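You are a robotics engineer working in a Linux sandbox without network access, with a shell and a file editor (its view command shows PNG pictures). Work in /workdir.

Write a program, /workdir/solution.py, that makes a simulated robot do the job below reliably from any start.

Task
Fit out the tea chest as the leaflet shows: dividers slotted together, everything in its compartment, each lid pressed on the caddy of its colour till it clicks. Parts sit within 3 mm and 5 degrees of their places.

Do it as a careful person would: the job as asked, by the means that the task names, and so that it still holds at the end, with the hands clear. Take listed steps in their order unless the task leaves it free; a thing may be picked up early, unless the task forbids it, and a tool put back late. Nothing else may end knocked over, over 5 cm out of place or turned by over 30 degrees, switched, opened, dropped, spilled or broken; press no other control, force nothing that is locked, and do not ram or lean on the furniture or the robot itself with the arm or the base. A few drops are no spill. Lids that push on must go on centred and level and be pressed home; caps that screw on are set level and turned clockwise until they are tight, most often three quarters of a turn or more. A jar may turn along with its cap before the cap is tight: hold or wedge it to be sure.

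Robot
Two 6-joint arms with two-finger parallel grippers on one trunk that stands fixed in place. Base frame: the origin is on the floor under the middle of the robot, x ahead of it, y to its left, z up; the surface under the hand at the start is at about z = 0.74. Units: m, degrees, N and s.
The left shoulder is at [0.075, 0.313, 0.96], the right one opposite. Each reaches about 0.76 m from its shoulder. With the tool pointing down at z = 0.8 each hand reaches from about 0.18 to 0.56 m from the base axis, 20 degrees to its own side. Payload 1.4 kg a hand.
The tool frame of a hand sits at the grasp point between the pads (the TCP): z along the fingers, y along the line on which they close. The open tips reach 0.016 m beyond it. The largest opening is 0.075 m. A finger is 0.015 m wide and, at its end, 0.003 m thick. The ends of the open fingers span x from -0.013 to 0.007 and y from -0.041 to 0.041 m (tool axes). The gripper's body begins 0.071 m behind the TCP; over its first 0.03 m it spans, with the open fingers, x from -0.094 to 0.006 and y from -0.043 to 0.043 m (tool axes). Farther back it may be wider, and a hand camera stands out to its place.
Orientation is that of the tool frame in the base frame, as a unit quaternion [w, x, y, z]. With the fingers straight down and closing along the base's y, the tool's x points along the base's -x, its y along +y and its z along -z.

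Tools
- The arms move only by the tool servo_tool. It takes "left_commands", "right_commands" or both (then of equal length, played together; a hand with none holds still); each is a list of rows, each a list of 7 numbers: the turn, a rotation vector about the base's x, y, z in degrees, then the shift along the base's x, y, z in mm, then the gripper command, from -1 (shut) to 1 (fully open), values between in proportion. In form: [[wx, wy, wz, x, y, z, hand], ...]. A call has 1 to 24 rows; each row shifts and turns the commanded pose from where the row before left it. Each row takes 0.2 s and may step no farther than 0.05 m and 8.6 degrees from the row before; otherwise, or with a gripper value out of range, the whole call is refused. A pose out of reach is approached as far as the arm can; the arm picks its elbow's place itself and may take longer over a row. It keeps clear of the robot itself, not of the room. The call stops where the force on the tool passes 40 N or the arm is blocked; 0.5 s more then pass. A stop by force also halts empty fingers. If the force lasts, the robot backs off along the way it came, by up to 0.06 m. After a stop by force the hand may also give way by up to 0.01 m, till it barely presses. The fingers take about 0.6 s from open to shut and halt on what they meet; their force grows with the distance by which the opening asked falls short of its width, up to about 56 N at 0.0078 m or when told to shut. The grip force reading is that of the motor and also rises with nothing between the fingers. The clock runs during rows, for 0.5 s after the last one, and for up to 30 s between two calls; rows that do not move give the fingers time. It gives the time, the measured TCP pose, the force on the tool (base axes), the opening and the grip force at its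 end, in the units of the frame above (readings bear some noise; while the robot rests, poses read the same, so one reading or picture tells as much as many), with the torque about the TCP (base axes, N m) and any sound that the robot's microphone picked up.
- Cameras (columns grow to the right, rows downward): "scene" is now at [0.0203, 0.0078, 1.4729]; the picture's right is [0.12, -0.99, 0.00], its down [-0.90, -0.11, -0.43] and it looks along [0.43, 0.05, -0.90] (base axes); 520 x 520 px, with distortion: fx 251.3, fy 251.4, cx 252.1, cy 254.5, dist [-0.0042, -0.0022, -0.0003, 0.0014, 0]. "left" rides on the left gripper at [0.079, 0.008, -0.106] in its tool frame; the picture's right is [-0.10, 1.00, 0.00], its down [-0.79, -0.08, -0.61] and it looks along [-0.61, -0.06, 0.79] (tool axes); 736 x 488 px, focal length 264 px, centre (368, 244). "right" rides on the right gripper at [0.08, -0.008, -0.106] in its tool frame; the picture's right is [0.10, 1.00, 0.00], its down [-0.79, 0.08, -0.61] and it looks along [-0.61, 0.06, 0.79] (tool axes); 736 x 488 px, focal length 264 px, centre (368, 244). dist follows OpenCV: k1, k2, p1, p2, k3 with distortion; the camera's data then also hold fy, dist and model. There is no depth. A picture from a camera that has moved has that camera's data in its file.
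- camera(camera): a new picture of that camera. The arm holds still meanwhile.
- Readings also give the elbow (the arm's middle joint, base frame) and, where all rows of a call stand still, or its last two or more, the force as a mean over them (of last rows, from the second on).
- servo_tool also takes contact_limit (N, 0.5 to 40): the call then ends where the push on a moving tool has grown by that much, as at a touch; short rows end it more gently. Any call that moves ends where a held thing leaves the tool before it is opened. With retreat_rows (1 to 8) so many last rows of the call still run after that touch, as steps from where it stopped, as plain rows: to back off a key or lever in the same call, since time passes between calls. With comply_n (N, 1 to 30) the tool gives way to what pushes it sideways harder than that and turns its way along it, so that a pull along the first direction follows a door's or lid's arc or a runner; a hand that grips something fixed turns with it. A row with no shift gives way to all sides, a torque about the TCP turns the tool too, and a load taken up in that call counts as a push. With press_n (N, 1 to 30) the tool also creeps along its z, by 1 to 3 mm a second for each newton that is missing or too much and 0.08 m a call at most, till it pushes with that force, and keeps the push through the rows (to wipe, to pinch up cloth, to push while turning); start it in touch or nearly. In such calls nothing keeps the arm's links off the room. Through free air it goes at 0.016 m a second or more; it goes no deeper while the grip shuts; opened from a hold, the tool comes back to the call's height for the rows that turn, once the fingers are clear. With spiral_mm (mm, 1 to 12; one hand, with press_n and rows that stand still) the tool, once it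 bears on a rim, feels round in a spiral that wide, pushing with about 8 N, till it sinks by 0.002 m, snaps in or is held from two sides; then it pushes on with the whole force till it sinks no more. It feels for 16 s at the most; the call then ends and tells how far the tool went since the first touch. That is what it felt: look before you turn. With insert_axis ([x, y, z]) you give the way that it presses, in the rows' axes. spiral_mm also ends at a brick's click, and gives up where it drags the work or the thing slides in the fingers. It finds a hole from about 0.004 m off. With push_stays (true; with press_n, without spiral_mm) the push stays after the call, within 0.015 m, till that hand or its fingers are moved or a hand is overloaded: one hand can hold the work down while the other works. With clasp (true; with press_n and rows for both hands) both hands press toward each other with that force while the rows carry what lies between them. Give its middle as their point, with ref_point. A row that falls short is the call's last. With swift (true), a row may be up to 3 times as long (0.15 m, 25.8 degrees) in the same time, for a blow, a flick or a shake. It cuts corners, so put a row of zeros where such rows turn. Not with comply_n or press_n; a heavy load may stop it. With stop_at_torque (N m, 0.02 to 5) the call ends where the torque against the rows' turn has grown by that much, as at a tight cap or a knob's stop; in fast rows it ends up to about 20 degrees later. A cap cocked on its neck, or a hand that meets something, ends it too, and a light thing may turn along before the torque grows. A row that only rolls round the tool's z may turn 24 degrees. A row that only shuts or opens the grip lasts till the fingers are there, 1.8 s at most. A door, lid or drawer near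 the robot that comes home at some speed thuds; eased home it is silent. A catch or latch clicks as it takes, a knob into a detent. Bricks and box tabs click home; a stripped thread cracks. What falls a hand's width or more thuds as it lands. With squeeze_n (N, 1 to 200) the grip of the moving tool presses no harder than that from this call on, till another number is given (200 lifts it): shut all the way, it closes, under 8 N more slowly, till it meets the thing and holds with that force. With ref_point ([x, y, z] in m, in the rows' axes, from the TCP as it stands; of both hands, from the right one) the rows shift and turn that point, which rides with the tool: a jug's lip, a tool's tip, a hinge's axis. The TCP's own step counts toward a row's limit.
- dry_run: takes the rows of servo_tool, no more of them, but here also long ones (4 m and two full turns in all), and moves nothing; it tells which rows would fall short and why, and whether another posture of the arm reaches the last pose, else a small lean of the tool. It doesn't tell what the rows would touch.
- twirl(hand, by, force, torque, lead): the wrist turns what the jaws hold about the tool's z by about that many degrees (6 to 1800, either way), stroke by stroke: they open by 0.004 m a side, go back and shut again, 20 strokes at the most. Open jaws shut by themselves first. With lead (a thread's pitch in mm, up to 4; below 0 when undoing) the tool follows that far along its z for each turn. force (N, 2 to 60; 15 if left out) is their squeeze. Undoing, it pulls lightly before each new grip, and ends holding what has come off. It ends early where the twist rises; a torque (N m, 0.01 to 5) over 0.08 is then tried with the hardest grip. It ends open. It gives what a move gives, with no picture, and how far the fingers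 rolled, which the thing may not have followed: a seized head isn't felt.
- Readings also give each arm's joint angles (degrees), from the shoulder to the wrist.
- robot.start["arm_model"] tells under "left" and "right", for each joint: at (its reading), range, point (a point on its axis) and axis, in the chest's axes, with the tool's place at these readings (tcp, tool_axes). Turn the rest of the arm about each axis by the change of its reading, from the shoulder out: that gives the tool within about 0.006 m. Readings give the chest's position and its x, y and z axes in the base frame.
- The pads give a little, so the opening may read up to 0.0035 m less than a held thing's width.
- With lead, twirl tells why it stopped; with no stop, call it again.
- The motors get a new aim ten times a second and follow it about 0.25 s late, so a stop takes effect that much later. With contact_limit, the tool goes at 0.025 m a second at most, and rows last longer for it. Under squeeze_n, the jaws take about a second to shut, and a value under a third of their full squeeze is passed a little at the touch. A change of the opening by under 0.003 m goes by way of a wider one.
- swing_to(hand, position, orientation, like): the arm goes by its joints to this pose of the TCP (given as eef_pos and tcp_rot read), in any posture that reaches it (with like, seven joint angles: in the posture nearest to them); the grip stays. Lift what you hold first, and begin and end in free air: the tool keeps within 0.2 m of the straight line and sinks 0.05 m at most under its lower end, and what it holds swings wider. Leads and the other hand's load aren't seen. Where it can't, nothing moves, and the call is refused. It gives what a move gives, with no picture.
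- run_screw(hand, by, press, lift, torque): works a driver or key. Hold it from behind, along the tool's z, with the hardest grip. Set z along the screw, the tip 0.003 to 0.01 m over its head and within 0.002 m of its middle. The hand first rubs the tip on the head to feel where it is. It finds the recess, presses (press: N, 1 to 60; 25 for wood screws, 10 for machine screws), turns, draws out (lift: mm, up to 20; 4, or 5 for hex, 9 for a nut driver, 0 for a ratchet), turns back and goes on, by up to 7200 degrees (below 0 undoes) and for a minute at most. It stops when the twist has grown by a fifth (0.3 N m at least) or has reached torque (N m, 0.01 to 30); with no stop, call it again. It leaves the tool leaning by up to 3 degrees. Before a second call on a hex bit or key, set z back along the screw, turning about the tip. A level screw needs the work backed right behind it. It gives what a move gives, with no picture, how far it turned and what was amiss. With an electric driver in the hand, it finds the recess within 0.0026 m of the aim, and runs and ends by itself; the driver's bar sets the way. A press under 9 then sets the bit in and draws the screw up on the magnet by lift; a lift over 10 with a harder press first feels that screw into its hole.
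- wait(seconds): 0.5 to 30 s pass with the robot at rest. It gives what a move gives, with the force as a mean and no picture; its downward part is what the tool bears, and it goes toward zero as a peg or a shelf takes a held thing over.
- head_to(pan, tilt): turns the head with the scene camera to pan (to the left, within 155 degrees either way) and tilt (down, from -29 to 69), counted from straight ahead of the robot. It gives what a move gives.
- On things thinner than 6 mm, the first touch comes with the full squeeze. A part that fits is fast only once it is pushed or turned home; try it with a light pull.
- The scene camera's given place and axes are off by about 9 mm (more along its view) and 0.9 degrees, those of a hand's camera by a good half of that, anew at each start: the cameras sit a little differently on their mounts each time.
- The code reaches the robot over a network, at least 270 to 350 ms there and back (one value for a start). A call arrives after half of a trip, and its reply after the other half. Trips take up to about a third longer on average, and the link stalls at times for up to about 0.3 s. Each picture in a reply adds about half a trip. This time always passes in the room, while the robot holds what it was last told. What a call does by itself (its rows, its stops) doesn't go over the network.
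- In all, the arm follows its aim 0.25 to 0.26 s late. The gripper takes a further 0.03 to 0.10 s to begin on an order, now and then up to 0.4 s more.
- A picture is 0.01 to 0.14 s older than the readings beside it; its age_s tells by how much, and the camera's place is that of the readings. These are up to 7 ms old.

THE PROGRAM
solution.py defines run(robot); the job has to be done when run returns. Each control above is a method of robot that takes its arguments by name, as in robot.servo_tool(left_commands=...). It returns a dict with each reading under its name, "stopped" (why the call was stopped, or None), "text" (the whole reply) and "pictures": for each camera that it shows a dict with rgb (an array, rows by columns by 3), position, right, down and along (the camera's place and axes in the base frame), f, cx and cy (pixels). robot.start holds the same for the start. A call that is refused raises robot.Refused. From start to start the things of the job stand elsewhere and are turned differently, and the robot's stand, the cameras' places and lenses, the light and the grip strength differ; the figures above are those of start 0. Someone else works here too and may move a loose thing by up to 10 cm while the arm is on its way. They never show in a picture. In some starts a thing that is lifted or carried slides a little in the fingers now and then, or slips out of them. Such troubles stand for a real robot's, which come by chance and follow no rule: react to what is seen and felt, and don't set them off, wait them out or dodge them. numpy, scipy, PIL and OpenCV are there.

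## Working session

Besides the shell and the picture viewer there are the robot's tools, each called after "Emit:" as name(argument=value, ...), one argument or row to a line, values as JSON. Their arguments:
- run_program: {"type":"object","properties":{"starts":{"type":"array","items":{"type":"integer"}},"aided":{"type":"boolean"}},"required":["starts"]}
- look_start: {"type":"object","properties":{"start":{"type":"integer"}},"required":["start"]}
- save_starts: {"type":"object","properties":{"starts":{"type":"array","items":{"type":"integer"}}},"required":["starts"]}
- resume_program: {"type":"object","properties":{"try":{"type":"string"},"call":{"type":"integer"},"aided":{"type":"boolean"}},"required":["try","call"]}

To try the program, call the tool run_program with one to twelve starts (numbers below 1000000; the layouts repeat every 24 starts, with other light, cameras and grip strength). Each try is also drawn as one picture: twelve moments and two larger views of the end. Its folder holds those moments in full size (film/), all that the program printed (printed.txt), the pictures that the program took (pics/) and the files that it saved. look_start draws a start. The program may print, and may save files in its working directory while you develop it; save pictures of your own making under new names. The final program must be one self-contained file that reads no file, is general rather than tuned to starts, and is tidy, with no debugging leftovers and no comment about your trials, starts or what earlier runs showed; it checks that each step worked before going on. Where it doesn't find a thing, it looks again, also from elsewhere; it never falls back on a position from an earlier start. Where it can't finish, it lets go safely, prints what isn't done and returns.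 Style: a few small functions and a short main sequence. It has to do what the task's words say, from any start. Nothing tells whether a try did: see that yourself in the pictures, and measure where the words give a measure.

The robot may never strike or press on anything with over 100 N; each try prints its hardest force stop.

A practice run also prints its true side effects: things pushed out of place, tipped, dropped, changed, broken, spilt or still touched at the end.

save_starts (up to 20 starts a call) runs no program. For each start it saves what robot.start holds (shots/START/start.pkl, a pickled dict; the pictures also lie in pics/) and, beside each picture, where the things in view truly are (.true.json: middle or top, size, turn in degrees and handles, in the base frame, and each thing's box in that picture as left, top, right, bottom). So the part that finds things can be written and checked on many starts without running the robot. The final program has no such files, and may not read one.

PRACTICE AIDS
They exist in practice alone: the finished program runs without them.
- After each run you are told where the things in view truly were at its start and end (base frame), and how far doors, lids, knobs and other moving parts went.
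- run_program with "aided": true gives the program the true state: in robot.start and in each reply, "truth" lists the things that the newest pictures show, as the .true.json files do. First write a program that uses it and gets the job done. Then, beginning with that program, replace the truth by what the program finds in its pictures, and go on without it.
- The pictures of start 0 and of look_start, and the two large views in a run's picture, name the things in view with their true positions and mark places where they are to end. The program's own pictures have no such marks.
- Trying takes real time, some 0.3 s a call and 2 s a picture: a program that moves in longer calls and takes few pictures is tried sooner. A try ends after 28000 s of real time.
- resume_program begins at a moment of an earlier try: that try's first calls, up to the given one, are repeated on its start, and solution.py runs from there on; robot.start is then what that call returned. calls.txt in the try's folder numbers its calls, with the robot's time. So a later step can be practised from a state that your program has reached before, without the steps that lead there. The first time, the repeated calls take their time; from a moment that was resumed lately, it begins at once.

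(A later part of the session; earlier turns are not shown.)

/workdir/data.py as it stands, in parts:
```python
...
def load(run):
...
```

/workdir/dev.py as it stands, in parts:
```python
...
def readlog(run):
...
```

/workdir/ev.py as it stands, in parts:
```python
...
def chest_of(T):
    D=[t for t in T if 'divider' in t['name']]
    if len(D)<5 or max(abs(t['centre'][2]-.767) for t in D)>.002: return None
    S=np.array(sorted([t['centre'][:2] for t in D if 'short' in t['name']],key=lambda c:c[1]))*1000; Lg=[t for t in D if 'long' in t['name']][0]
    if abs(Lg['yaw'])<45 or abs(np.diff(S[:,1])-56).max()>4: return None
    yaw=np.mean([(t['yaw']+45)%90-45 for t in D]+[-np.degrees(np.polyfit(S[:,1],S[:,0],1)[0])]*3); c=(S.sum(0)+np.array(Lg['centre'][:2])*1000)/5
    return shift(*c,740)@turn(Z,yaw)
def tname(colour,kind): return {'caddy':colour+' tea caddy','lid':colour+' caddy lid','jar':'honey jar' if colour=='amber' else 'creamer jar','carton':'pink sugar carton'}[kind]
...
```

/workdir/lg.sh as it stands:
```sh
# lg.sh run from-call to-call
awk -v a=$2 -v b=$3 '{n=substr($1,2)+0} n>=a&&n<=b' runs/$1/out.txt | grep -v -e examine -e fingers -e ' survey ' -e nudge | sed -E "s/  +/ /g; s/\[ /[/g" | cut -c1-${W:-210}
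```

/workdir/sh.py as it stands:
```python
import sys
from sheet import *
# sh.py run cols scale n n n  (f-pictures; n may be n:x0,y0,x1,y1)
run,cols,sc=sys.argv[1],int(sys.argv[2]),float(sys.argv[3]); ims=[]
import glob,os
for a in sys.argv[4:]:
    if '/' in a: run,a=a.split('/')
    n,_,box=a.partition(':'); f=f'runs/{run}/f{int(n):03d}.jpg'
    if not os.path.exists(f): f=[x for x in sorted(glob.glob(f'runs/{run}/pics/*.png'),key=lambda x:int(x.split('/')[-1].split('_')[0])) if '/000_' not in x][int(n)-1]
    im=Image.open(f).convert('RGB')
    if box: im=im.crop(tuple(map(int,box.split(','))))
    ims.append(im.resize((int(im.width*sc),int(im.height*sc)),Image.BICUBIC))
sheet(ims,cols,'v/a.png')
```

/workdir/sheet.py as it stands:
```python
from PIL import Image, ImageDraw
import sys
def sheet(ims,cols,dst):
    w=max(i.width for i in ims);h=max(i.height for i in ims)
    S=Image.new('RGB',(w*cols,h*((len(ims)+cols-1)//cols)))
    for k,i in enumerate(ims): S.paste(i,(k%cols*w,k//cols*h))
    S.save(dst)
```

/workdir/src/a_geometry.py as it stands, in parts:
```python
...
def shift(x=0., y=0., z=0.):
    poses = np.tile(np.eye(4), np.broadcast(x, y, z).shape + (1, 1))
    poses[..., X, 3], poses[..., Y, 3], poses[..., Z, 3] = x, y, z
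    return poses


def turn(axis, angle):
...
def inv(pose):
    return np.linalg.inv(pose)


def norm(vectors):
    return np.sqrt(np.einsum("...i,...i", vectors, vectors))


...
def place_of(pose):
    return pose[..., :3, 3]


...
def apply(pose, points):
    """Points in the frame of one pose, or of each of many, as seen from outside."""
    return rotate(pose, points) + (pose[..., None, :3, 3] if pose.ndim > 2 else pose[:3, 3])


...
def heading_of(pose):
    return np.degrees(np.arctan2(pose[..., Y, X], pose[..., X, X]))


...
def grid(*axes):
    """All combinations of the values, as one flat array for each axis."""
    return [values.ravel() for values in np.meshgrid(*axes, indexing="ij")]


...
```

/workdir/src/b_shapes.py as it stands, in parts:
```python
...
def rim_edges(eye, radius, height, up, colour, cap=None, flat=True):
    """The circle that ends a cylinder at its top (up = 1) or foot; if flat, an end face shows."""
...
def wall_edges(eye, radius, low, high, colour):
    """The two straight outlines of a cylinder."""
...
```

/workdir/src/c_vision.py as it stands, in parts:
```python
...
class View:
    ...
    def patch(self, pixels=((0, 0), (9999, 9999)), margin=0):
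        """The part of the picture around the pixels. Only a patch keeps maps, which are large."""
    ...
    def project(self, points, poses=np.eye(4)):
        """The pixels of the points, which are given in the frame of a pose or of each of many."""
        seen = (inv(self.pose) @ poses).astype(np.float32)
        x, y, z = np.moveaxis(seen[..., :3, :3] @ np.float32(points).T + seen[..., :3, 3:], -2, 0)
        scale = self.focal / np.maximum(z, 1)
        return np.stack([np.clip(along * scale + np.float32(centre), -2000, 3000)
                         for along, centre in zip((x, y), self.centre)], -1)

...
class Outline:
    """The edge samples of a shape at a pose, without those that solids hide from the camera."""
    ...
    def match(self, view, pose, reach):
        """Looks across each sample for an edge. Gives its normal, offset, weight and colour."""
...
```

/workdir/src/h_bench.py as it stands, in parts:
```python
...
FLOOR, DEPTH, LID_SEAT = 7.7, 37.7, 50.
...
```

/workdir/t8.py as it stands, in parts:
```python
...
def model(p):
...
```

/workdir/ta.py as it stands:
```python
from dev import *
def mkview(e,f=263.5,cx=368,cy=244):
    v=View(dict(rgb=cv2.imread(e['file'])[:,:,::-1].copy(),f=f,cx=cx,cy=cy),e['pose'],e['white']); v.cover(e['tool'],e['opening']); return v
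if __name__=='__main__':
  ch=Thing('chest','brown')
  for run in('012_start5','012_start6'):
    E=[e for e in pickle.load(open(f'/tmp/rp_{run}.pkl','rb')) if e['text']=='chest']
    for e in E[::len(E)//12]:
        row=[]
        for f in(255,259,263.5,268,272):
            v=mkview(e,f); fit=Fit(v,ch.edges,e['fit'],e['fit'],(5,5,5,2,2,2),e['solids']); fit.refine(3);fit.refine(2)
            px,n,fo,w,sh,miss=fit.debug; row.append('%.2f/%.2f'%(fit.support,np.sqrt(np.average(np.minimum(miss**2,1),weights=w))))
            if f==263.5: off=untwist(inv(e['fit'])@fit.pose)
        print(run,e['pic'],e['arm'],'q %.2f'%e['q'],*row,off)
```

```bash
cd /workdir && W=230 sh lg.sh 013_start33 1060 1245 | grep -v -e ' move ' -e 'chest '
```

```text
[1060 p324 t2003] sight pink carton [0.23 0.38 0.01 -0.21 -0.39 0.07] q 0.91 1.00 shown 1.00 [0.34 0.33 0.37 0.21 0.19 0.24]
[1063 p324 t2009] gripped pink carton 46.20 [-0.57 1.29 -0.99 0.06 0.23 0.3 ]
[1065 p325 t2013] load pink carton [1.03 -0.14 -1.09 0.09 0.6 -0.06] q 0.89 0.91 shown 0.70 [0.34 0.33 0.36 0.22 0.21 0.32]
[1065 p325 t2013] TRUTH held pink carton [-31.48 -2.42 90.18 0.29 0.94 -0.26] [('long divider', [0.505, 0.034, 0.767], -90.0, 0), ('pink sugar carton', [0.475, 0.032, 0.86], 0.0, 1)]
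[1065 p325 t2013] destination True [468.08 33.01 747.77 -0.12 0.08 0.09] tilt 15.29 margin 40.09
[1067 p326 t2016] load pink carton [-0.03 -0.13 0.01 0.09 0.03 -0.06] q 0.89 0.87 shown 0.70 [0.34 0.33 0.36 0.23 0.22 0.3 ]
[1067 p326 t2016] TRUTH held pink carton [-27.68 -0.51 52.25 0.65 -0.07 -0.03] [('long divider', [0.505, 0.034, 0.767], -90.0, 0), ('pink sugar carton', [0.477, 0.034, 0.823], 0.0, 0)]
[1074 p326 t2026] lean left 4 miss [1.55 -1.53 5.25 -0.28 -0.43 -0.28] F [-0.6 1. 0.3] [-0.04, 0.06, 0.0]
[1074 p326 t2026] SETBACK the pink carton has caught on an edge
[1076 p327 t2029] load pink carton [-0.13 -0.12 0.05 0.06 0.23 -0.13] q 0.89 0.89 shown 0.70 [0.34 0.33 0.36 0.22 0.22 0.31]
[1076 p327 t2029] TRUTH held pink carton [-25.03 -0.81 98.11 -0.61 -0.44 -0.05] [('long divider', [0.505, 0.034, 0.767], -90.0, 0), ('pink sugar carton', [0.48, 0.034, 0.868], 0.0, 1)]
[1076 p327 t2029] destination True [467.56 32.92 747.45 -0.18 0.19 0.06] tilt 15.44 margin 40.60
[1078 p328 t2032] load pink carton [0.13 -0.13 -0.03 0.01 -0.26 -0.08] q 0.91 0.86 shown 0.70 [0.34 0.33 0.36 0.22 0.22 0.3 ]
[1078 p328 t2032] TRUTH held pink carton [-26.78 0.63 52.27 0.02 -0.31 0.19] [('long divider', [0.505, 0.034, 0.767], -90.0, 0), ('pink sugar carton', [0.478, 0.035, 0.823], 0.0, 0)]
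[1080 p328 t2036] lean left 4 miss [-0.78 0.23 -1.07 0.26 0.27 -0.05] F [1.4 0.7 0.4] [0.05, 0.05, 0.0]
[1083 p329 t2040] release [-0.57 0.14 1.18 -0.15 0.27 -0.25]
[1086 p330 t2044] sight pink carton [-0.04 0.16 -1.13 0.56 -0.04 -0.04] q 0.82 1.00 shown 0.65 [0.4 0.35 0.41 0.34 0.28 0.33]
[1086 p330 t2044] TRUTH stowed pink carton [-28.61 0.31 6.58 0.56 -0.04 -0.04] [('long divider', [0.505, 0.034, 0.767], -90.0, 0), ('pink sugar carton', [0.476, 0.034, 0.777], 0.0, 0)]
[1086 p330 t2044] DONE pink carton at y = 0 mm 2 1.32
[1086 p330 t2044] PLAN amber jar at y = -112 mm left 3.38
[1088 p331 t2051] sight amber jar [-2.23 -3.11 1.95 0.05 0.07 1.16] q 0.64 0.73 shown 1.00 [0.37 0.34 0.42 0.21 0.21 2.12]
[1088 p331 t2051] take amber jar left 3.38 tilt 24.91 25.00 at [500.8 439.97 745.25 0.07 0.13 0.46]
[1090 p332 t2054] sight amber jar [-0.12 -0.49 -0.05 0.05 0.09 2.53] q 0.64 0.63 shown 1.00 [0.37 0.33 0.39 0.21 0.2 2.68]
[1092 p332 t2058] gripped amber jar 40.50 [0.06 -0.01 -1.76 -0.05 0.33 0.15]
[1094 p333 t2064] load amber jar [-0.38 -0.03 -0.95 0.15 -0.25 -0.06] q 0.67 0.63 shown 0.79 [0.34 0.34 0.4 0.32 0.21 0.56]
[1094 p333 t2064] TRUTH held amber jar [-31.4 -110.79 90.18 -0.44 -0.02 -42.05] [('long divider', [0.505, 0.034, 0.767], -90.0, 0), ('honey jar', [0.694, 0.375, 0.769], -136.0, 0), ('honey jar', [0.473, -0.077, 0.861], 175.0, 0)]
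[1094 p333 t2064] destination True [468.28 -79.41 747.36 0.23 0. -39.85] tilt 24.36 margin 31.39
[1096 p334 t2066] load amber jar [0.04 0.15 -0.13 0.39 -0.01 -0.19] q 0.63 0.72 shown 0.79 [0.34 0.34 0.4 0.31 0.2 0.56]
[1096 p334 t2066] TRUTH held amber jar [-30.3 -111.38 48.53 -0.1 0.67 -40.45] [('long divider', [0.505, 0.034, 0.767], -90.0, 0), ('honey jar', [0.694, 0.375, 0.769], -136.0, 0), ('honey jar', [0.475, -0.077, 0.819], 177.0, 1)]
[1101 p334 t2074] lean left 3 miss [-1.96 2.03 -3.32 0.34 0.38 -0.17] F [2.5 -2.4 -1.3] [0.01, 0.0, 0.01]
[1107 p335 t2081] release [-0.05 -0.29 -0.29 0.02 -0.04 0.12]
[1110 p336 t2085] sight amber jar [-1.78 3.85 -0.55 2.56 3.07 3.6 ] q 0.66 0.72 shown 0.66 [0.4 0.34 0.43 0.36 0.32 2.56]
[1110 p336 t2085] TRUTH stowed amber jar [-29.97 -108.32 7.15 1.41 3.83 -36.91] [('long divider', [0.505, 0.034, 0.767], -90.0, 0), ('honey jar', [0.694, 0.375, 0.769], -136.0, 0), ('honey jar', [0.478, -0.077, 0.777], 177.0, 0)]
[1110 p336 t2085] PLAN amber jar at y = -112 mm right 3.42
[1113 p337 t2096] sight amber jar [1.1 -0.14 -4.54 -2.14 0.81 -1.92] q 0.71 0.71 shown 0.86 [0.39 0.34 0.65 0.32 0.37 3.67]
[1113 p337 t2096] take amber jar right 6.52 tilt 27.75 30.00 at [466.46 -76.45 742.56 -0.65 3.72 -38.31]
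[1115 p338 t2101] sight amber jar [1.79 1.23 3.33 -0.86 -3.83 0.38] q 0.62 0.72 shown 0.67 [0.48 0.34 0.43 0.3 0.29 3.73]
[1119 p338 t2108] gripped amber jar 40.90 [0.62 -0.26 2.17 -0.05 -0.49 0.32]
[1119 p338 t2108] destination False [468.25 -75.22 745.88 -0.32 -0.06 41.09] tilt 30.28 margin 69.62
[1126 p339 t2115] release [-0.43 -0.11 -0.15 0.11 -0.03 0.03]
[1129 p340 t2119] sight amber jar [-3.53 -1.4 -0.23 -2.89 1.43 -1.18] q 0.72 0.79 shown 0.62 [0.55 0.35 0.47 0.43 0.46 3.45]
[1129 p340 t2119] TRUTH stowed amber jar [-31.79 -113.75 7.46 -2.25 2.39 39.32] [('long divider', [0.505, 0.034, 0.767], -90.0, 0), ('honey jar', [0.694, 0.375, 0.769], -136.0, 0), ('honey jar', [0.475, -0.078, 0.777], 177.0, 0)]
[1129 p340 t2119] PLAN amber jar at y = -112 mm right 3.86
[1131 p341 t2125] sight amber jar [1.33 2.3 -2.67 2.47 -1.93 -0.42] q 0.54 0.68 shown 0.88 [0.34 0.35 0.74 0.26 0.27 3.88]
[1131 p341 t2125] take amber jar right 4.77 tilt 15.40 15.00 at [465.48 -78.77 745.09 -0.32 -0.26 39.09]
[1133 p342 t2128] sight amber jar [0.55 0.77 -0.02 0.01 0.43 -0.09] q 0.47 0.64 shown 0.74 [0.35 0.34 0.77 0.28 0.25 3.97]
[1133 p342 t2128] SETBACK the amber jar is not where it was
[1133 p342 t2128] PLAN amber jar at y = -112 mm left 8.70
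[1136 p343 t2140] sight amber jar [-4.82 -2.3 3.59 0.15 0.32 1.45] q 0.55 0.54 shown 0.92 [0.37 0.33 0.37 0.19 0.2 1.32]
[1136 p343 t2140] take amber jar left 8.63 tilt 39.71 40.00 at [686.86 374.43 735.71 0.13 0.31 -6.2 ]
[1138 p344 t2142] sight amber jar [-0.8 1.35 1.65 -0.15 -0.34 1.09] q 0.67 0.56 shown 1.00 [0.37 0.33 0.35 0.2 0.19 2.54]
[1143 p344 t2150] gripped amber jar 40.20 [0.78 -0.03 -0.7 -0.15 -0.35 0.11]
[1143 p344 t2150] destination False [320.81 -32.83 740. 0. 0. -50. ] tilt 40.34 margin 44.48
[1146 p344 t2160] lean left 3 miss [1.49 -3.54 2.41 -0.29 -0.22 -0.42] F [-1.1 0.2 0.5] [0.07, 0.05, 0.01]
[1148 p344 t2164] PLAN amber jar at y = -112 mm right 2.55
[1151 p345 t2174] sight amber jar [-0.25 4.28 -4.26 0.16 0.38 -1.28] q 0.75 0.39 shown 1.00 [0.33 0.38 0.58 0.22 0.22 3.48]
[1151 p345 t2174] take amber jar right 2.56 tilt 4.87 5.00 at [322.25 -32.42 735.74 -0.02 0.43 -51.28]
[1153 p346 t2176] sight amber jar [0.24 -0.33 0.07 0.06 -0.05 -0.91] q 0.69 0.38 shown 1.00 [0.36 0.33 0.47 0.21 0.24 3.65]
[1155 p346 t2181] gripped amber jar 40.30 [1.05 0.29 0.14 0.02 -0.12 -0.38]
[1157 p347 t2185] load amber jar [-0.46 0.02 -0.47 0.29 0.92 0.01] q 0.71 0.59 shown 0.81 [0.38 0.34 0.46 0.25 0.25 0.61]
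[1157 p347 t2185] TRUTH held amber jar [-28.93 -111.48 90.47 -0.19 0.64 -9.05] [('long divider', [0.505, 0.034, 0.767], -90.0, 0), ('honey jar', [0.476, -0.077, 0.863], 114.0, 0), ('honey jar', [0.475, -0.078, 0.777], 177.0, 0)]
[1157 p347 t2185] destination True [468.12 -80.21 748.08 -0.22 0.2 -3.75] tilt 5.83 margin 30.45
[1159 p348 t2188] load amber jar [0.02 -0.01 -0.1 0.05 0.03 0.04] q 0.67 0.72 shown 0.81 [0.38 0.34 0.47 0.24 0.25 0.61]
[1159 p348 t2188] TRUTH held amber jar [-29.46 -112.42 62.43 0.73 0.3 -4.34] [('long divider', [0.505, 0.034, 0.767], -90.0, 0), ('honey jar', [0.475, -0.079, 0.835], 118.0, 1), ('honey jar', [0.475, -0.078, 0.777], 177.0, 0)]
[1166 p348 t2198] lean right 6 miss [1.14 1.3 20.2 0.48 -0.54 0.31] F [-1.6 -1. 25. ] [-0.42, 0.5, 0.02]
[1166 p348 t2198] SETBACK the amber jar has caught on an edge
[1168 p349 t2202] load amber jar [-0.72 0.14 0.11 0.31 2.24 0.01] q 0.65 0.81 shown 0.80 [0.38 0.34 0.47 0.25 0.25 0.6 ]
[1168 p349 t2202] TRUTH held amber jar [-25.92 -110.99 62.5 -0.49 1.76 -8.14] [('long divider', [0.505, 0.034, 0.767], -90.0, 0), ('honey jar', [0.479, -0.076, 0.835], 115.0, 1), ('honey jar', [0.476, -0.077, 0.777], 176.0, 1)]
[1168 p349 t2202] destination True [468.04 -79.27 746.37 -0.22 0.05 -7.13] tilt 8.25 margin 34.74
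[1170 p350 t2204] load amber jar [-0.23 0.25 0.32 0.42 0.24 -0.01] q 0.65 0.73 shown 0.80 [0.38 0.34 0.45 0.26 0.25 0.6 ]
[1170 p350 t2204] TRUTH held amber jar [-25.94 -111.23 62.73 0.6 -0.37 -7.87] [('long divider', [0.505, 0.034, 0.767], -90.0, 0), ('honey jar', [0.478, -0.077, 0.835], 115.0, 2), ('honey jar', [0.476, -0.077, 0.777], 176.0, 0)]
[1177 p350 t2214] lean right 6 miss [2.49 1.25 16.9 0.06 -0.55 0.1 ] F [-2.5 -1.7 29.2] [-0.55, 0.48, 0.04]
[1177 p350 t2214] SETBACK the amber jar has caught on an edge
[1179 p351 t2217] load amber jar [-0.27 -0.13 -0.21 0.31 2.69 -0.01] q 0.63 0.77 shown 0.79 [0.37 0.35 0.45 0.27 0.25 0.6 ]
[1179 p351 t2217] TRUTH held amber jar [-24.9 -110.04 62.42 0.47 1.61 -10.42] [('long divider', [0.505, 0.034, 0.767], -90.0, 0), ('honey jar', [0.48, -0.076, 0.835], 112.0, 0), ('honey jar', [0.477, -0.076, 0.777], 176.0, 0)]
[1179 p351 t2217] destination True [466.77 -80.16 744.86 -0.33 0.33 -8.8 ] tilt 10.92 margin 39.10
[1181 p352 t2219] load amber jar [-0.09 0.02 0.12 0.48 0.12 -0.05] q 0.63 0.75 shown 0.79 [0.37 0.35 0.45 0.28 0.24 0.6 ]
[1181 p352 t2219] TRUTH held amber jar [-25.46 -110.01 62.79 0.46 -0.2 -10.14] [('long divider', [0.505, 0.034, 0.767], -90.0, 0), ('honey jar', [0.478, -0.076, 0.835], 113.0, 2), ('honey jar', [0.476, -0.076, 0.777], 176.0, 1)]
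[1188 p352 t2229] TEXT stopped in row 6 (right hand): the arm was blocked; the commanded pose is now the measured one
[1188 p352 t2229] SETBACK the right arm fell short: stopped in row 6 (right hand): the arm was blocked; the commanded pose is now the measured one
[1190 p353 t2233] load amber jar [-0.46 -0.02 -0.3 0.48 2.95 -0.06] q 0.59 0.74 shown 0.79 [0.37 0.35 0.45 0.3 0.24 0.6 ]
[1190 p353 t2233] TRUTH held amber jar [-31.64 -112.9 78.8 -0.88 3.36 -5.1 ] [('long divider', [0.505, 0.034, 0.767], -90.0, 0), ('honey jar', [0.474, -0.078, 0.851], 118.0, 2), ('honey jar', [0.477, -0.076, 0.777], 177.0, 0)]
[1190 p353 t2233] destination True [467.49 -77.88 747.72 -0.11 0.03 -6.78] tilt 14.28 margin 44.22
[1192 p354 t2235] load amber jar [0.03 -0.18 0.02 0.33 -0.15 -0.04] q 0.56 0.78 shown 0.79 [0.37 0.35 0.45 0.3 0.24 0.59]
[1192 p354 t2235] TRUTH held amber jar [-30.07 -111.71 63.24 0.48 -0.15 -7.05] [('long divider', [0.505, 0.034, 0.767], -90.0, 0), ('honey jar', [0.474, -0.077, 0.835], 116.0, 2), ('honey jar', [0.477, -0.076, 0.777], 177.0, 0)]
[1199 p354 t2246] lean right 6 miss [2.48 2.94 20.48 0.32 -1.02 0.23] F [-4.5 -4. 25.4] [-0.41, 0.57, 0.07]
[1199 p354 t2246] SETBACK the amber jar has caught on an edge
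[1201 p355 t2249] load amber jar [-0.29 0.06 -0.32 0.9 2.83 -0.21] q 0.60 0.82 shown 0.79 [0.37 0.35 0.44 0.29 0.24 0.59]
[1201 p355 t2249] TRUTH held amber jar [-27.14 -109.39 63.45 -0.37 2.53 -8.41] [('long divider', [0.506, 0.034, 0.767], -90.0, 0), ('honey jar', [0.479, -0.075, 0.835], 114.0, 1), ('honey jar', [0.479, -0.075, 0.777], 176.0, 1)]
[1203 p356 t2253] load amber jar [0.02 0.09 -0.01 0.67 -0.02 -0.17] q 0.64 0.75 shown 0.79 [0.37 0.34 0.44 0.31 0.25 0.59]
[1203 p356 t2253] TRUTH held amber jar [-35.53 -116.48 68.94 -0.98 2.18 -40.31] [('long divider', [0.506, 0.034, 0.767], -90.0, 0), ('honey jar', [0.471, -0.08, 0.841], 83.0, 2), ('honey jar', [0.479, -0.075, 0.777], 176.0, 0)]
[1205 p357 t2256] load amber jar [0.16 -0.23 -0.08 0.23 -0.18 -0.03] q 0.63 0.66 shown 0.79 [0.36 0.34 0.44 0.3 0.24 0.59]
[1205 p357 t2256] TRUTH held amber jar [-28.82 -112.23 90.63 -0.08 -0.35 -14.16] [('long divider', [0.506, 0.034, 0.767], -90.0, 0), ('honey jar', [0.476, -0.078, 0.862], 109.0, 2), ('honey jar', [0.479, -0.075, 0.777], 176.0, 0)]
[1205 p357 t2256] SETBACK the amber jar cannot be brought over its place
[1207 p358 t2260] load amber jar [-0.04 -0.22 -0.03 0.31 -0.05 -0.05] q 0.61 0.65 shown 0.79 [0.37 0.35 0.44 0.32 0.25 0.59]
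[1207 p358 t2260] TRUTH held amber jar [-26.27 -112.58 94.39 0.12 -0.07 -47.11] [('long divider', [0.506, 0.034, 0.767], -90.0, 0), ('honey jar', [0.478, -0.076, 0.866], 76.0, 2), ('honey jar', [0.479, -0.075, 0.777], 176.0, 0)]
[1207 p358 t2260] destination True [468.48 -77.87 747.88 -0.14 -0.62 -45.89] tilt 17.35 margin 35.60
[1209 p359 t2263] load amber jar [0.26 -0.03 -0.27 0.53 -0.1 -0.12] q 0.64 0.77 shown 0.79 [0.37 0.35 0.44 0.3 0.24 0.59]
[1209 p359 t2263] TRUTH held amber jar [-28.82 -112.19 63.94 0.04 -0.64 -45.95] [('long divider', [0.506, 0.034, 0.767], -90.0, 0), ('honey jar', [0.476, -0.076, 0.835], 77.0, 2), ('honey jar', [0.479, -0.074, 0.777], 176.0, 1)]
[1216 p359 t2273] lean right 6 miss [1.88 1.3 17.77 0.01 -0.45 0.11] F [-9.3 -6. 26.2] [-0.21, 0.6, 0.12]
[1216 p359 t2273] SETBACK the amber jar has caught on an edge
[1218 p360 t2277] load amber jar [-0.61 -0.13 0.15 0.69 2.32 -0.17] q 0.61 0.82 shown 0.79 [0.36 0.35 0.44 0.32 0.24 0.59]
[1218 p360 t2277] TRUTH held amber jar [-25.21 -110.34 63.36 0.95 1.85 -46.94] [('long divider', [0.506, 0.034, 0.767], -90.0, 0), ('honey jar', [0.48, -0.075, 0.835], 76.0, 0), ('honey jar', [0.48, -0.074, 0.777], 176.0, 0)]
[1218 p360 t2277] destination True [469.03 -78.98 745.81 -0.21 -0.5 -45.45] tilt 19.50 margin 35.54
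[1220 p361 t2279] load amber jar [-0.06 -0.23 0.04 0.56 0.1 -0.15] q 0.62 0.81 shown 0.79 [0.36 0.35 0.44 0.32 0.25 0.58]
[1220 p361 t2279] TRUTH held amber jar [-25.79 -109.93 63.97 1.33 -1.16 -46.25] [('long divider', [0.506, 0.034, 0.767], -90.0, 0), ('honey jar', [0.479, -0.074, 0.835], 77.0, 2), ('honey jar', [0.48, -0.074, 0.777], 176.0, 0)]
[1227 p361 t2289] lean right 6 miss [2.41 1.99 14.85 -0.23 -0.77 0.43] F [-2.1 0.2 33.8] [-0.35, 0.7, 0.02]
[1227 p361 t2289] SETBACK the amber jar has caught on an edge
[1229 p362 t2293] load amber jar [-0.15 -0.09 -0.12 0.84 1.93 -0.27] q 0.71 0.61 shown 0.79 [0.36 0.34 0.43 0.31 0.24 0.58]
[1229 p362 t2293] TRUTH held amber jar [-29.41 -110.63 105.19 -0.49 1.72 -14.64] [('long divider', [0.506, 0.035, 0.767], -90.0, 0), ('honey jar', [0.477, -0.075, 0.877], 108.0, 2), ('honey jar', [0.481, -0.073, 0.777], 176.0, 0)]
[1231 p363 t2297] load amber jar [0.04 -0.17 -0.14 0.41 0.01 -0.11] q 0.61 0.69 shown 0.79 [0.36 0.35 0.44 0.34 0.24 0.58]
[1231 p363 t2297] TRUTH held amber jar [-27.19 -112.06 94.94 0.68 -0.8 -46.71] [('long divider', [0.506, 0.035, 0.767], -90.0, 0), ('honey jar', [0.478, -0.076, 0.866], 76.0, 1), ('honey jar', [0.481, -0.073, 0.777], 176.0, 0)]
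[1231 p363 t2297] destination False [319.91 98.57 740. -0. 0. 60. ] tilt 21.00 margin 58.98
[1233 p363 t2306] lean right 4 miss [0.34 -0.14 0.99 -0.05 0.02 0.33] F [1.6 1.2 1.4] [-0.1, 0.13, -0.03]
[1235 p363 t2309] FAILED amber jar at y = -112 mm 12 False
[1236 p363 t2315] FINAL wood long divider at y = 0 mm [-0. -0. 0. 0. -0. 180.]
[1236 p363 t2315] FINAL wood short divider at y = -84 mm [0. -0. 0. -0. 0. -0.]
[1236 p363 t2315] FINAL wood short divider at y = -28 mm [0. -0. 0. -0. -0. -0.]
[1236 p363 t2315] FINAL wood short divider at y = 28 mm [0. -0. 0. -0. 0. -0.]
[1236 p363 t2315] FINAL wood short divider at y = 84 mm [0. 0. 0. -0. 0. 0.]
[1236 p363 t2315] FINAL green caddy at y = 112 mm [-5.16 -2.13 -0.12 -1.07 3.74 33.97]
[1236 p363 t2315] FINAL yellow caddy at y = 56 mm [2.07 6.11 -0.28 1.86 3.12 -100.17]
[1236 p363 t2315] FINAL red caddy at y = 0 mm [1.12 3.09 -0.43 0.7 0.62 -89.16]
[1236 p363 t2315] FINAL blue caddy at y = -56 mm [-0.38 2.68 -0.33 0.74 0.77 -70.9 ]
[1236 p363 t2315] FINAL purple caddy at y = -112 mm [-1.79 -3.4 -0.21 -0.84 2.12 61.59]
[1236 p363 t2315] FINAL green lid at y = 112 mm [-2.36 -0.31 -0.23 -1.07 3.74 33.97]
[1236 p363 t2315] FINAL red lid at y = 0 mm [1.08 2.35 -0.44 0.7 0.62 -89.16]
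[1236 p363 t2315] FINAL blue lid at y = -56 mm [-0.21 1.83 -0.34 0.74 0.77 -70.9 ]
[1236 p363 t2315] FINAL purple lid at y = -112 mm [-0.64 -1.9 -0.25 -0.84 2.12 61.59]
[1236 p363 t2315] FINAL pink carton at y = 0 mm [-0.61 0.31 -1.12 0.56 -0.04 -0.04]
[1236 p363 t2315] PLAN white jar at y = -56 mm left 3.65
[1238 p364 t2320] sight white jar [-4.34 -0.01 1.93 0.09 0.06 0.88] q 0.43 0.92 shown 0.72 [0.38 0.37 1.1 0.33 0.34 3.83]
[1238 p364 t2320] SETBACK the white jar is not where it was
[1238 p364 t2320] PLAN white jar at y = -56 mm left 11.46
[1240 p365 t2327] sight white jar [-4.59 -2.09 -0.1 -0.31 -0.19 -3.37] q 0.67 0.94 shown 0.78 [0.55 0.33 0.38 0.21 0.26 2.45]
[1240 p365 t2327] take white jar left 11.05 tilt 50.13 50.00 at [717.97 462.31 736.6 -0.07 -0.15 -2.97]
[1242 p366 t2330] sight white jar [-2.09 0.88 1.17 -0. 0.64 0.61] q 0.70 0.72 shown 1.00 [0.37 0.33 0.34 0.19 0.2 1.88]
[1245 p366 t2335] gripped white jar 40.60 [-0.71 0.71 -5.31 -0.13 0.18 0.51]
[1245 p366 t2335] destination False [370.41 163.44 740. -0. -0. -60. ] tilt 49.80 margin 24.29
```

```bash
cd /workdir && grep -h -B2 "is not where it was" runs/013_start{0,27,28,34,46,33}/out.txt | grep -e sight | cut -c1-150; cat /tmp/a.log /tmp/b.log | grep 013
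```

```text
[360 p92 t683]   sight yellow lid [-0.45  5.02 -0.56  0.81 -0.05 -7.79] q 0.74 0.12 shown 0.71 [0.63 0.33 0.57 0.34 0.3  1.3 ]
[895 p238 t1590]   sight amber jar [-4.77  2.34 -1.29  4.93  8.96  0.52] q 0.44 0.73 shown 0.70 [0.47 0.34 0.49 0.33 0.35 3.63]
[942 p259 t1700]   sight amber jar [-0.48 -2.97  0.75 -3.79  1.81  0.84] q 0.47 0.62 shown 0.87 [0.38 0.33 0.49 0.23 0.25 3.91]
[575 p200 t1034]   sight yellow lid [ 0.09  2.86 -2.05 -1.01 -0.94 -0.09] q 0.41 0.30 shown 0.68 [0.66 0.52 0.6  0.37 0.34 3.92]
[576 p174 t948]   sight yellow lid [-0.03  3.19 -0.5   0.47  0.33 -7.64] q 0.84 0.03 shown 0.69 [0.72 0.34 0.56 0.31 0.29 1.39]
[634 p182 t1087]   sight yellow lid [ 2.34 -4.83 -6.62  0.13  0.03 -0.09] q 0.88 0.05 shown 0.55 [0.59 0.34 0.54 0.33 0.3  3.9 ]
[772 p237 t1466]   sight red lid [ 0.7   0.94 -0.33  0.87  0.59  7.48] q 0.77 0.05 shown 0.70 [0.69 0.34 0.56 0.33 0.29 1.44]
[1429 p427 t2735]   sight amber jar [ 1.89  2.39 -0.22 -0.18  0.4   3.22] q 0.47 0.68 shown 0.83 [0.37 0.34 0.57 0.28 0.25 2.  ]
[372 p138 t658]   sight yellow caddy [ 4.22 -7.27  0.64  0.01  0.   -0.  ] q 0.03 0.00 shown 0.75 [1.47 1.42 3.96 0.41 0.41 4.  ]
[632 p197 t1112]   sight yellow lid [ 5.01 -2.04 -0.19  0.87  0.26 -7.33] q 0.47 0.23 shown 0.69 [0.57 0.35 0.56 0.37 0.35 1.72]
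[1133 p342 t2128]   sight amber jar [ 0.55  0.77 -0.02  0.01  0.43 -0.09] q 0.47 0.64 shown 0.74 [0.35 0.34 0.77 0.28 0.25 3.97]
[1238 p364 t2320]   sight white jar [-4.34 -0.01  1.93  0.09  0.06  0.88] q 0.43 0.92 shown 0.72 [0.38 0.37 1.1  0.33 0.34 3.83]
[1385 p396 t2570]   sight white jar [-4.11 -1.56 -7.89  0.52 -0.19  0.65] q 0.46 0.98 shown 1.00 [0.43 0.37 1.04 0.29 0.32 3.6 ]
[1395 p400 t2595]   sight white jar [-2.71 -0.31  4.76 -0.7   6.57  0.1 ] q 0.42 0.71 shown 1.00 [0.44 0.33 0.54 0.25 0.29 3.9 ]
013_start30 349
013_start27 353
013_start31 406
```

```bash
cd /workdir && python3 sh.py 013_start0 4 1.5 92:240,70,500,300 013_start27/238:240,70,500,300 259:240,70,500,300 013_start28/200:240,70,500,300 013_start34/174:240,70,500,300 013_start46/182:240,70,500,300 237:240,70,500,300 427:240,70,500,300 013_start33/138:240,70,500,300 197:240,70,500,300 342:240,70,500,300 364:240,70,500,300
```

```text
(no output)
```

View /workdir/v/a.png

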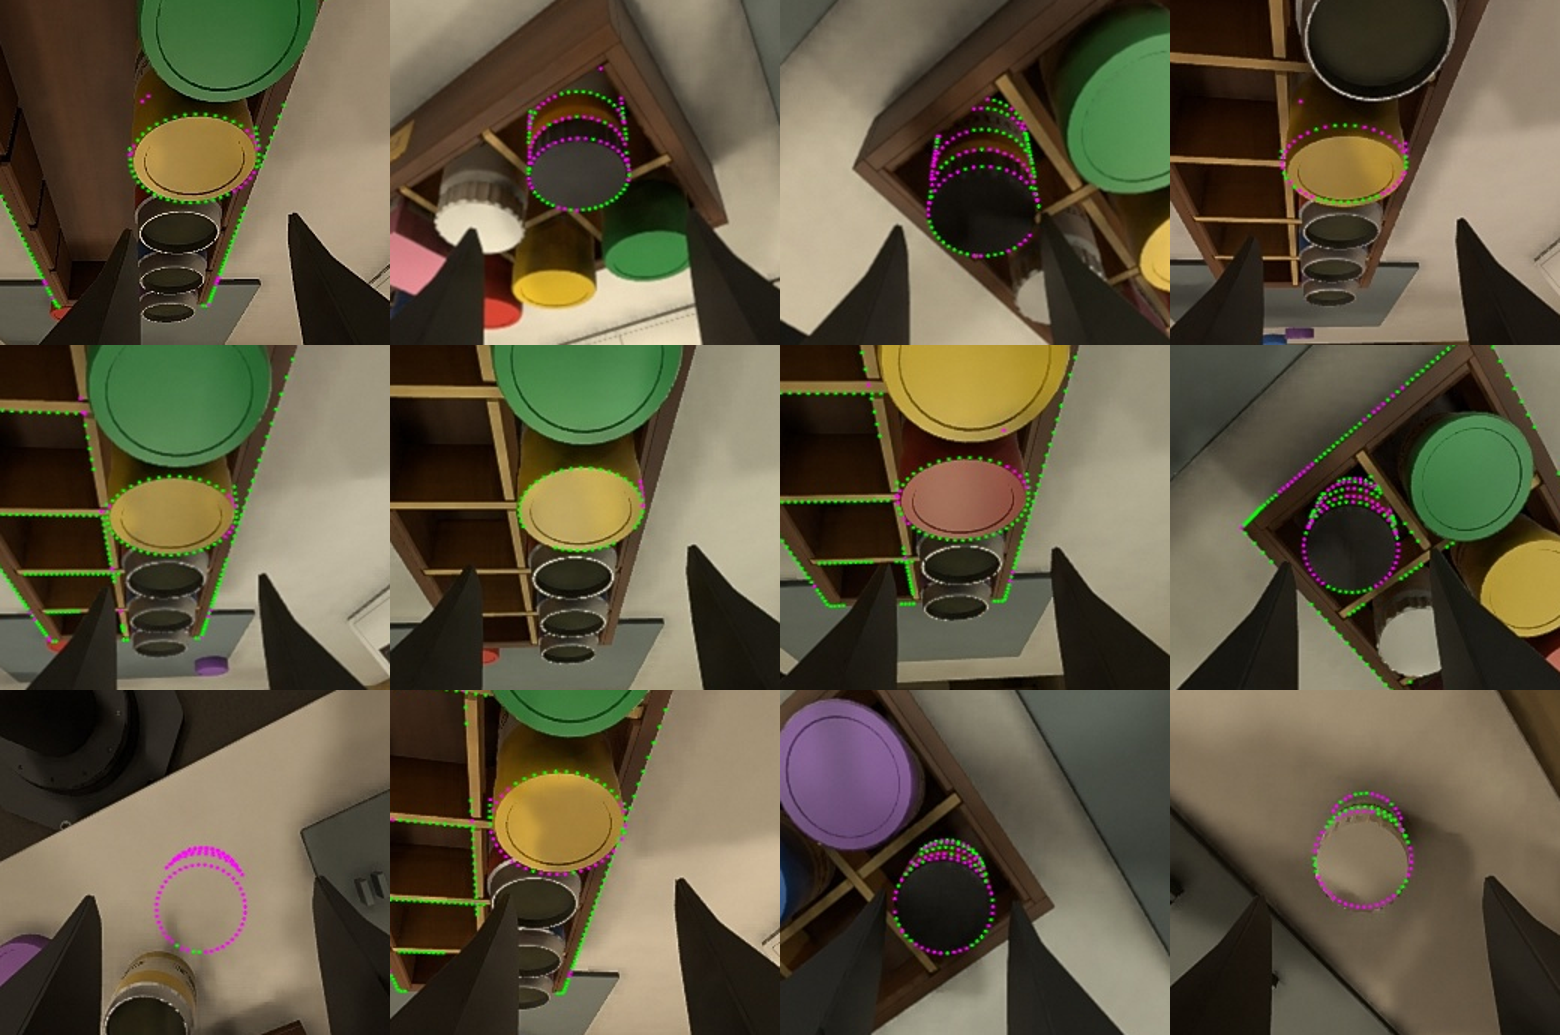

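```bash
cd /workdir && cat > cal.py <<'E'
# builds a set of (view, true pose) for parts from replayed runs
from ev import *
from ta import mkview
H={'lid':8,'caddy':30,'jar':29,'carton':29}
def dataset(runs):
    out=[]
    for run in runs:
        L=readlog(run); E=pickle.load(open(f'/tmp/rp_{run}.pkl','rb')); chestpic={}
        for e in E:
            if e['text']=='chest':
                if e['q']>.7: chestpic[e['pic']]=e['fit']
                continue
            if e['pic'] not in chestpic: continue
            T=L[e['call']][2].get('truth') or []; C=chest_of(T)
            if C is None: continue
            if e['text']=='load': kind,colour=e['load'][:2]; tag='held'
            elif e['text']=='caddy': continue
            else: colour,kind=e['text'].split(' ',1)[0],e['text'].split(' ',1)[-1]; tag='stowed'
            if kind not in H: continue
            seated=kind=='lid' and tag=='stowed'
            name=tname(colour,'caddy' if seated else kind); M=chestpic[e['pic']]@inv(C)
            P=[(apply(M,np.array(t['centre'])*1000+[0,0,28*seated]),t) for t in T if t['name']==name]
            if not P: continue
            mid=place_of(e['fit']@shift(z=H[kind])); p,t=min(P,key=lambda p:norm(p[0]-mid))
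            if norm(p-mid)>12 or t['tilt']>2: continue
            if tag=='stowed': pose=chestpic[e['pic']]@shift(*apply(inv(chestpic[e['pic']]),p)[:2],FLOOR+LID_SEAT*seated)@turn(Z,heading_of(e['fit'])-heading_of(chestpic[e['pic']]))
            else: pose=shift(*(p-mid))@e['fit']
            out.append(dict(e,run=run,kind=kind,colour=colour,tag=tag,true=pose,chest=chestpic[e['pic']],f=L[e['call']][2]['pictures'][e['arm']]['f'],cx=L[e['call']][2]['pictures'][e['arm']]['cx'],cy=L[e['call']][2]['pictures'][e['arm']]['cy']))
    return out
def view_of(e): return mkview(e,e['f'],e['cx'],e['cy'])
if __name__=='__main__':
    D=dataset([f[8:-4] for f in sorted(glob.glob('/tmp/rp_013*.pkl'))]); pickle.dump(D,open('/tmp/cal.pkl','wb'))
    import collections; print(collections.Counter((e['kind'],e['tag'],e['colour'] if e['kind']=='jar' else '') for e in D))
E
cat /tmp/a.log /tmp/b.log | grep 013; ls /tmp/rp_013*; timeout 300 python3 cal.py
```

```text
013_start30 349
013_start27 353
013_start31 406
/tmp/rp_013_start27.pkl
/tmp/rp_013_start30.pkl
/tmp/rp_013_start31.pklTraceback (most recent call last):
  File "/workdir/cal.py", line 32, in <module>
    D=dataset([f[8:-4] for f in sorted(glob.glob('/tmp/rp_013*.pkl'))]); pickle.dump(D,open('/tmp/cal.pkl','wb'))
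  File "/workdir/cal.py", line 16, in dataset
    if e['text']=='load': kind,colour=e['load'][:2]; tag='held'
                                      ~~~~~~~~~^^^^
TypeError: 'NoneType' object is not subscriptable
```

```bash
cd /workdir && sed -i "s/            if e\['text'\]=='load': kind/            if e['text']=='load' and not e['load']: continue\n            if e['text']=='load': kind/" cal.py && ps aux | grep rp.py | head -5; timeout 300 python3 cal.py
```

```text
agent     6714  0.0  0.0   7696  3200 ?        S    02:38   0:00 timeout 560 python3 rp.py 013_start46 5000
agent     6718  0.0  0.0   7696  3196 ?        S    02:40   0:00 timeout 560 python3 rp.py 013_start34 5000
agent     6965  0.0  0.0   4320  2644 ?        S    02:44   0:00 grep rp.py
Counter({('lid', 'stowed', ''): 44, ('caddy', 'held', ''): 30, ('caddy', 'stowed', ''): 15, ('jar', 'held', 'amber'): 15, ('jar', 'stowed', 'amber'): 15, ('jar', 'held', 'white'): 11, ('lid', 'held', ''): 9, ('carton', 'held', ''): 8, ('jar', 'stowed', 'white'): 8, ('carton', 'stowed', ''): 3})
```

```bash
cd /workdir && cat > cal2.py <<'E'
from cal import *
D=pickle.load(open('/tmp/cal.pkl','rb'))
def solve(D,model,names,p0,prior=1.5,show=None):
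    p=np.array(p0,float); V=[view_of(e) for e in D]; V=[v.patch(v.project(np.transpose(grid((-40,40),(-40,40),(-20,75))),e['true']),15) for v,e in zip(V,D)]
    off=np.zeros((len(D),3))
    for it,reach in enumerate((4,4,3,3,2,2,2)):
        A=np.eye(len(p))/prior**2; b=(np.array(p0)-p)/prior**2; keep=[]; sup=[]
        for k,(e,v) in enumerate(zip(D,V)):
            pose=shift(*off[k])@e['true']; eye=apply(inv(pose),place_of(v.pose))
            raw=np.vstack(model(eye,e['colour'],*p)); o=Outline(v,lambda eye:[raw],pose,e['solids'])
            if len(o.points)<10: continue
            idx=[np.argmin(norm(raw[:,:3]-q)) for q in o.points]
            px,n,fo,w,sh,tint=o.match(v,pose,reach); J=[]
            for j in range(len(p)):
                r2=np.vstack(model(eye,e['colour'],*(p+.002*np.eye(len(p))[j])))
                J.append(np.sum((v.project(r2[idx,:3],shift(0,0,0)@pose).astype(float)-px)*n,1)/.002 if 0 else np.sum((v.project(o.points+(r2[idx,:3]-o.points)*100,pose)-px)*n,1)/.2 if len(r2)==len(raw) else np.zeros(len(px)))
            J=np.array(J); K=np.array([np.sum((v.project(o.points,shift(*.2*d)@pose)-px)*n,1)/.2 for d in np.eye(3)])
            t=w/(1+(fo/(reach*.25))**2)/(reach*.4)**2/3; S=np.diag([1/.6**2,1/.6**2,1/.5**2])
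            Hk=(K*t)@K.T+S; gk=K@(t*fo)-S@off[k]; Bk=(J*t)@K.T
            A+=(J*t)@J.T-Bk@inv(Hk)@Bk.T; b+=J@(t*fo)-Bk@inv(Hk)@gk; keep.append((k,Hk,gk,Bk)); sup.append(np.sum((w>0)&(abs(fo)<.8))/max(sh.sum(),12))
        d=np.linalg.solve(A,b); p+=d
        for k,Hk,gk,Bk in keep: off[k]+=inv(Hk)@(gk-Bk.T@d)
    print(len(keep),' '.join(f'{n}={x:.2f}±{s:.2f}' for n,x,s in zip(names.split(),p,np.sqrt(np.diag(inv(A))))),'support',np.mean(sup).round(2),np.min(sup).round(2),'off',off.mean(0),off.std(0))
    return p
def far_near(eye,r,z,rn,zn,colour,cap):
    a=rim_edges(eye,r,z,1,colour,cap); b=rim_edges(eye,rn,zn,1,colour,cap)
    return b[:1]+a[1:]
if __name__=='__main__':
    lid=lambda eye,c,r,rl,zl,rt,zt,rn,zn: wall_edges(eye,r,0,15,c)+rim_edges(eye,rl,zl,-1,c,c)+far_near(eye,rt,zt,rn,zn,c,c)
    solve([e for e in D if e['kind']=='lid' and e['tag']=='held'],lid,'r rl zl rt zt rn zn',[23.8,23.8,0,23.3,15.7,23.3,15.7])
    seated=lambda eye,c,r,rt,zt,rn,zn,rb,zb: wall_edges(eye,r,0,15,c)+far_near(eye,rt,zt,rn,zn,c,c)+wall_edges(eye,rb,-17,-3,c)+rim_edges(eye,23,zb,-1,c,flat=False)
    solve([e for e in D if e['kind']=='lid' and e['tag']=='stowed'],seated,'r rt zt rn zn rb zb',[23.8,23.3,15.7,23.3,15.7,23,-17.5])
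    def jar(eye,colour,rf,zf,rb,rc,zc,rt,zt,rn,zn,z1,z2):
        body, cap, top = ("honey", "dark", "grey") if colour == "amber" else (colour,) * 3
        label = (rim_edges(eye, 21, z1, 1, body, flat=False) + rim_edges(eye, 21, z2, -1, body, flat=False)) if colour == "amber" else []
        return (rim_edges(eye, rf, zf, -1, body, body) + wall_edges(eye, rb, 1, 10, body) + label + wall_edges(eye, rb, 11, 31, None) + wall_edges(eye, rb, 32, 41, body)
            + rim_edges(eye, rc, zc, -1, cap, flat=False) + wall_edges(eye, rc, 46, 57, cap) + far_near(eye,rt,zt,rn,zn,top,top))
    for c in('amber','white'):
      for tags in(('held',),('stowed',),('held','stowed')):
        solve([e for e in D if e['kind']=='jar' and e['colour']==c and e['tag'] in tags],jar,'rf zf rb rc zc rt zt rn zn z1 z2',[21,1.2,21,20.3,45.5,20.4,57.5,20.4,57.5,11,31])
    cad=lambda eye,c,rf,zf,r,z1,z2,z3,rn,rt,zt:(rim_edges(eye, rf, zf, -1, c) + wall_edges(eye, r, 1, 9, c)+ rim_edges(eye, r, z1, 1, c, flat=False) + wall_edges(eye, r, 11, 32, None)+ wall_edges(eye, r, 32.5, 47.5, c)+ rim_edges(eye, r, z2, -1, c, flat=False)+ rim_edges(eye, r, z3, 1, c, flat=False) + wall_edges(eye, rn, 50, 58, None) + rim_edges(eye, rt, zt, 1, None, "dark"))
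    solve([e for e in D if e['kind']=='caddy'],cad,'rf zf r z1 z2 z3 rn rt zt',[23,0,23,10,32.5,47.5,21.45,19.3,59.3])
E
timeout 570 python3 cal2.py
```

```text
9 r=23.66±0.21 rl=23.66±0.18 zl=-0.71±0.34 rt=23.78±0.41 zt=14.38±0.37 rn=23.70±0.27 zn=15.88±0.34 support 0.66 0.26 off [-0.07 -0.08 -0.03] [0.27 0.35 0.23]
44 r=23.74±0.07 rt=23.24±0.07 zt=15.36±0.14 rn=22.96±0.09 zn=16.05±0.17 rb=23.17±0.51 zb=-16.07±0.20 support 0.88 0.78 off [-0.09  0.04  0.  ] [0.27 0.25 0.15]
15 rf=20.92±0.15 zf=1.14±0.36 rb=21.23±0.07 rc=19.85±0.23 zc=45.05±0.33 rt=19.39±0.35 zt=57.26±0.31 rn=20.23±0.33 zn=58.22±0.35 z1=11.80±0.26 z2=30.08±0.23 support 0.83 0.62 off [-0.06  0.11 -0.  ] [0.34 0.3  0.23]
15 rf=20.85±0.33 zf=1.33±1.45 rb=21.26±0.08 rc=20.05±0.11 zc=45.80±0.30 rt=19.34±0.14 zt=57.66±0.28 rn=19.04±0.14 zn=57.16±0.38 z1=12.00±0.49 z2=30.41±0.30 support 0.75 0.69 off [-0.06  0.11  0.  ] [0.22 0.35 0.13]
30 rf=20.89±0.13 zf=1.26±0.32 rb=21.24±0.05 rc=19.92±0.10 zc=45.31±0.21 rt=19.42±0.13 zt=57.37±0.18 rn=19.44±0.14 zn=57.72±0.22 z1=11.95±0.22 z2=30.20±0.19 support 0.78 0.64 off [-0.04  0.11  0.  ] [0.29 0.32 0.21]
11 rf=21.21±0.17 zf=1.11±0.37 rb=21.22±0.08 rc=20.51±0.26 zc=45.02±0.33 rt=20.81±0.41 zt=56.30±0.31 rn=20.18±0.30 zn=56.47±0.33 z1=11.00±1.50 z2=31.00±1.50 support 0.74 0.43 off [-0.18 -0.12 -0.03] [0.49 0.32 0.28]
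8 rf=20.57±0.34 zf=1.24±1.40 rb=21.13±0.12 rc=20.38±0.16 zc=45.94±0.41 rt=19.94±0.14 zt=57.24±0.36 rn=20.18±0.24 zn=56.81±0.46 z1=11.00±1.50 z2=31.00±1.50 support 0.77 0.61 off [-0.05 -0.15 -0.01] [0.21 0.19 0.09]
19 rf=21.11±0.15 zf=1.14±0.34 rb=21.19±0.07 rc=20.38±0.13 zc=45.23±0.24 rt=20.06±0.12 zt=56.81±0.20 rn=20.24±0.17 zn=56.56±0.25 z1=11.00±1.50 z2=31.00±1.50 support 0.75 0.41 off [-0.13 -0.14 -0.01] [0.42 0.26 0.27]
45 rf=22.88±0.10 zf=1.11±0.19 r=23.02±0.03 z1=11.51±0.13 z2=33.32±0.11 z3=48.65±0.11 rn=21.56±0.15 rt=19.75±0.04 zt=59.43±0.10 support 0.88 0.74 off [ 0.07 -0.    0.01] [0.42 0.34 0.24]
```

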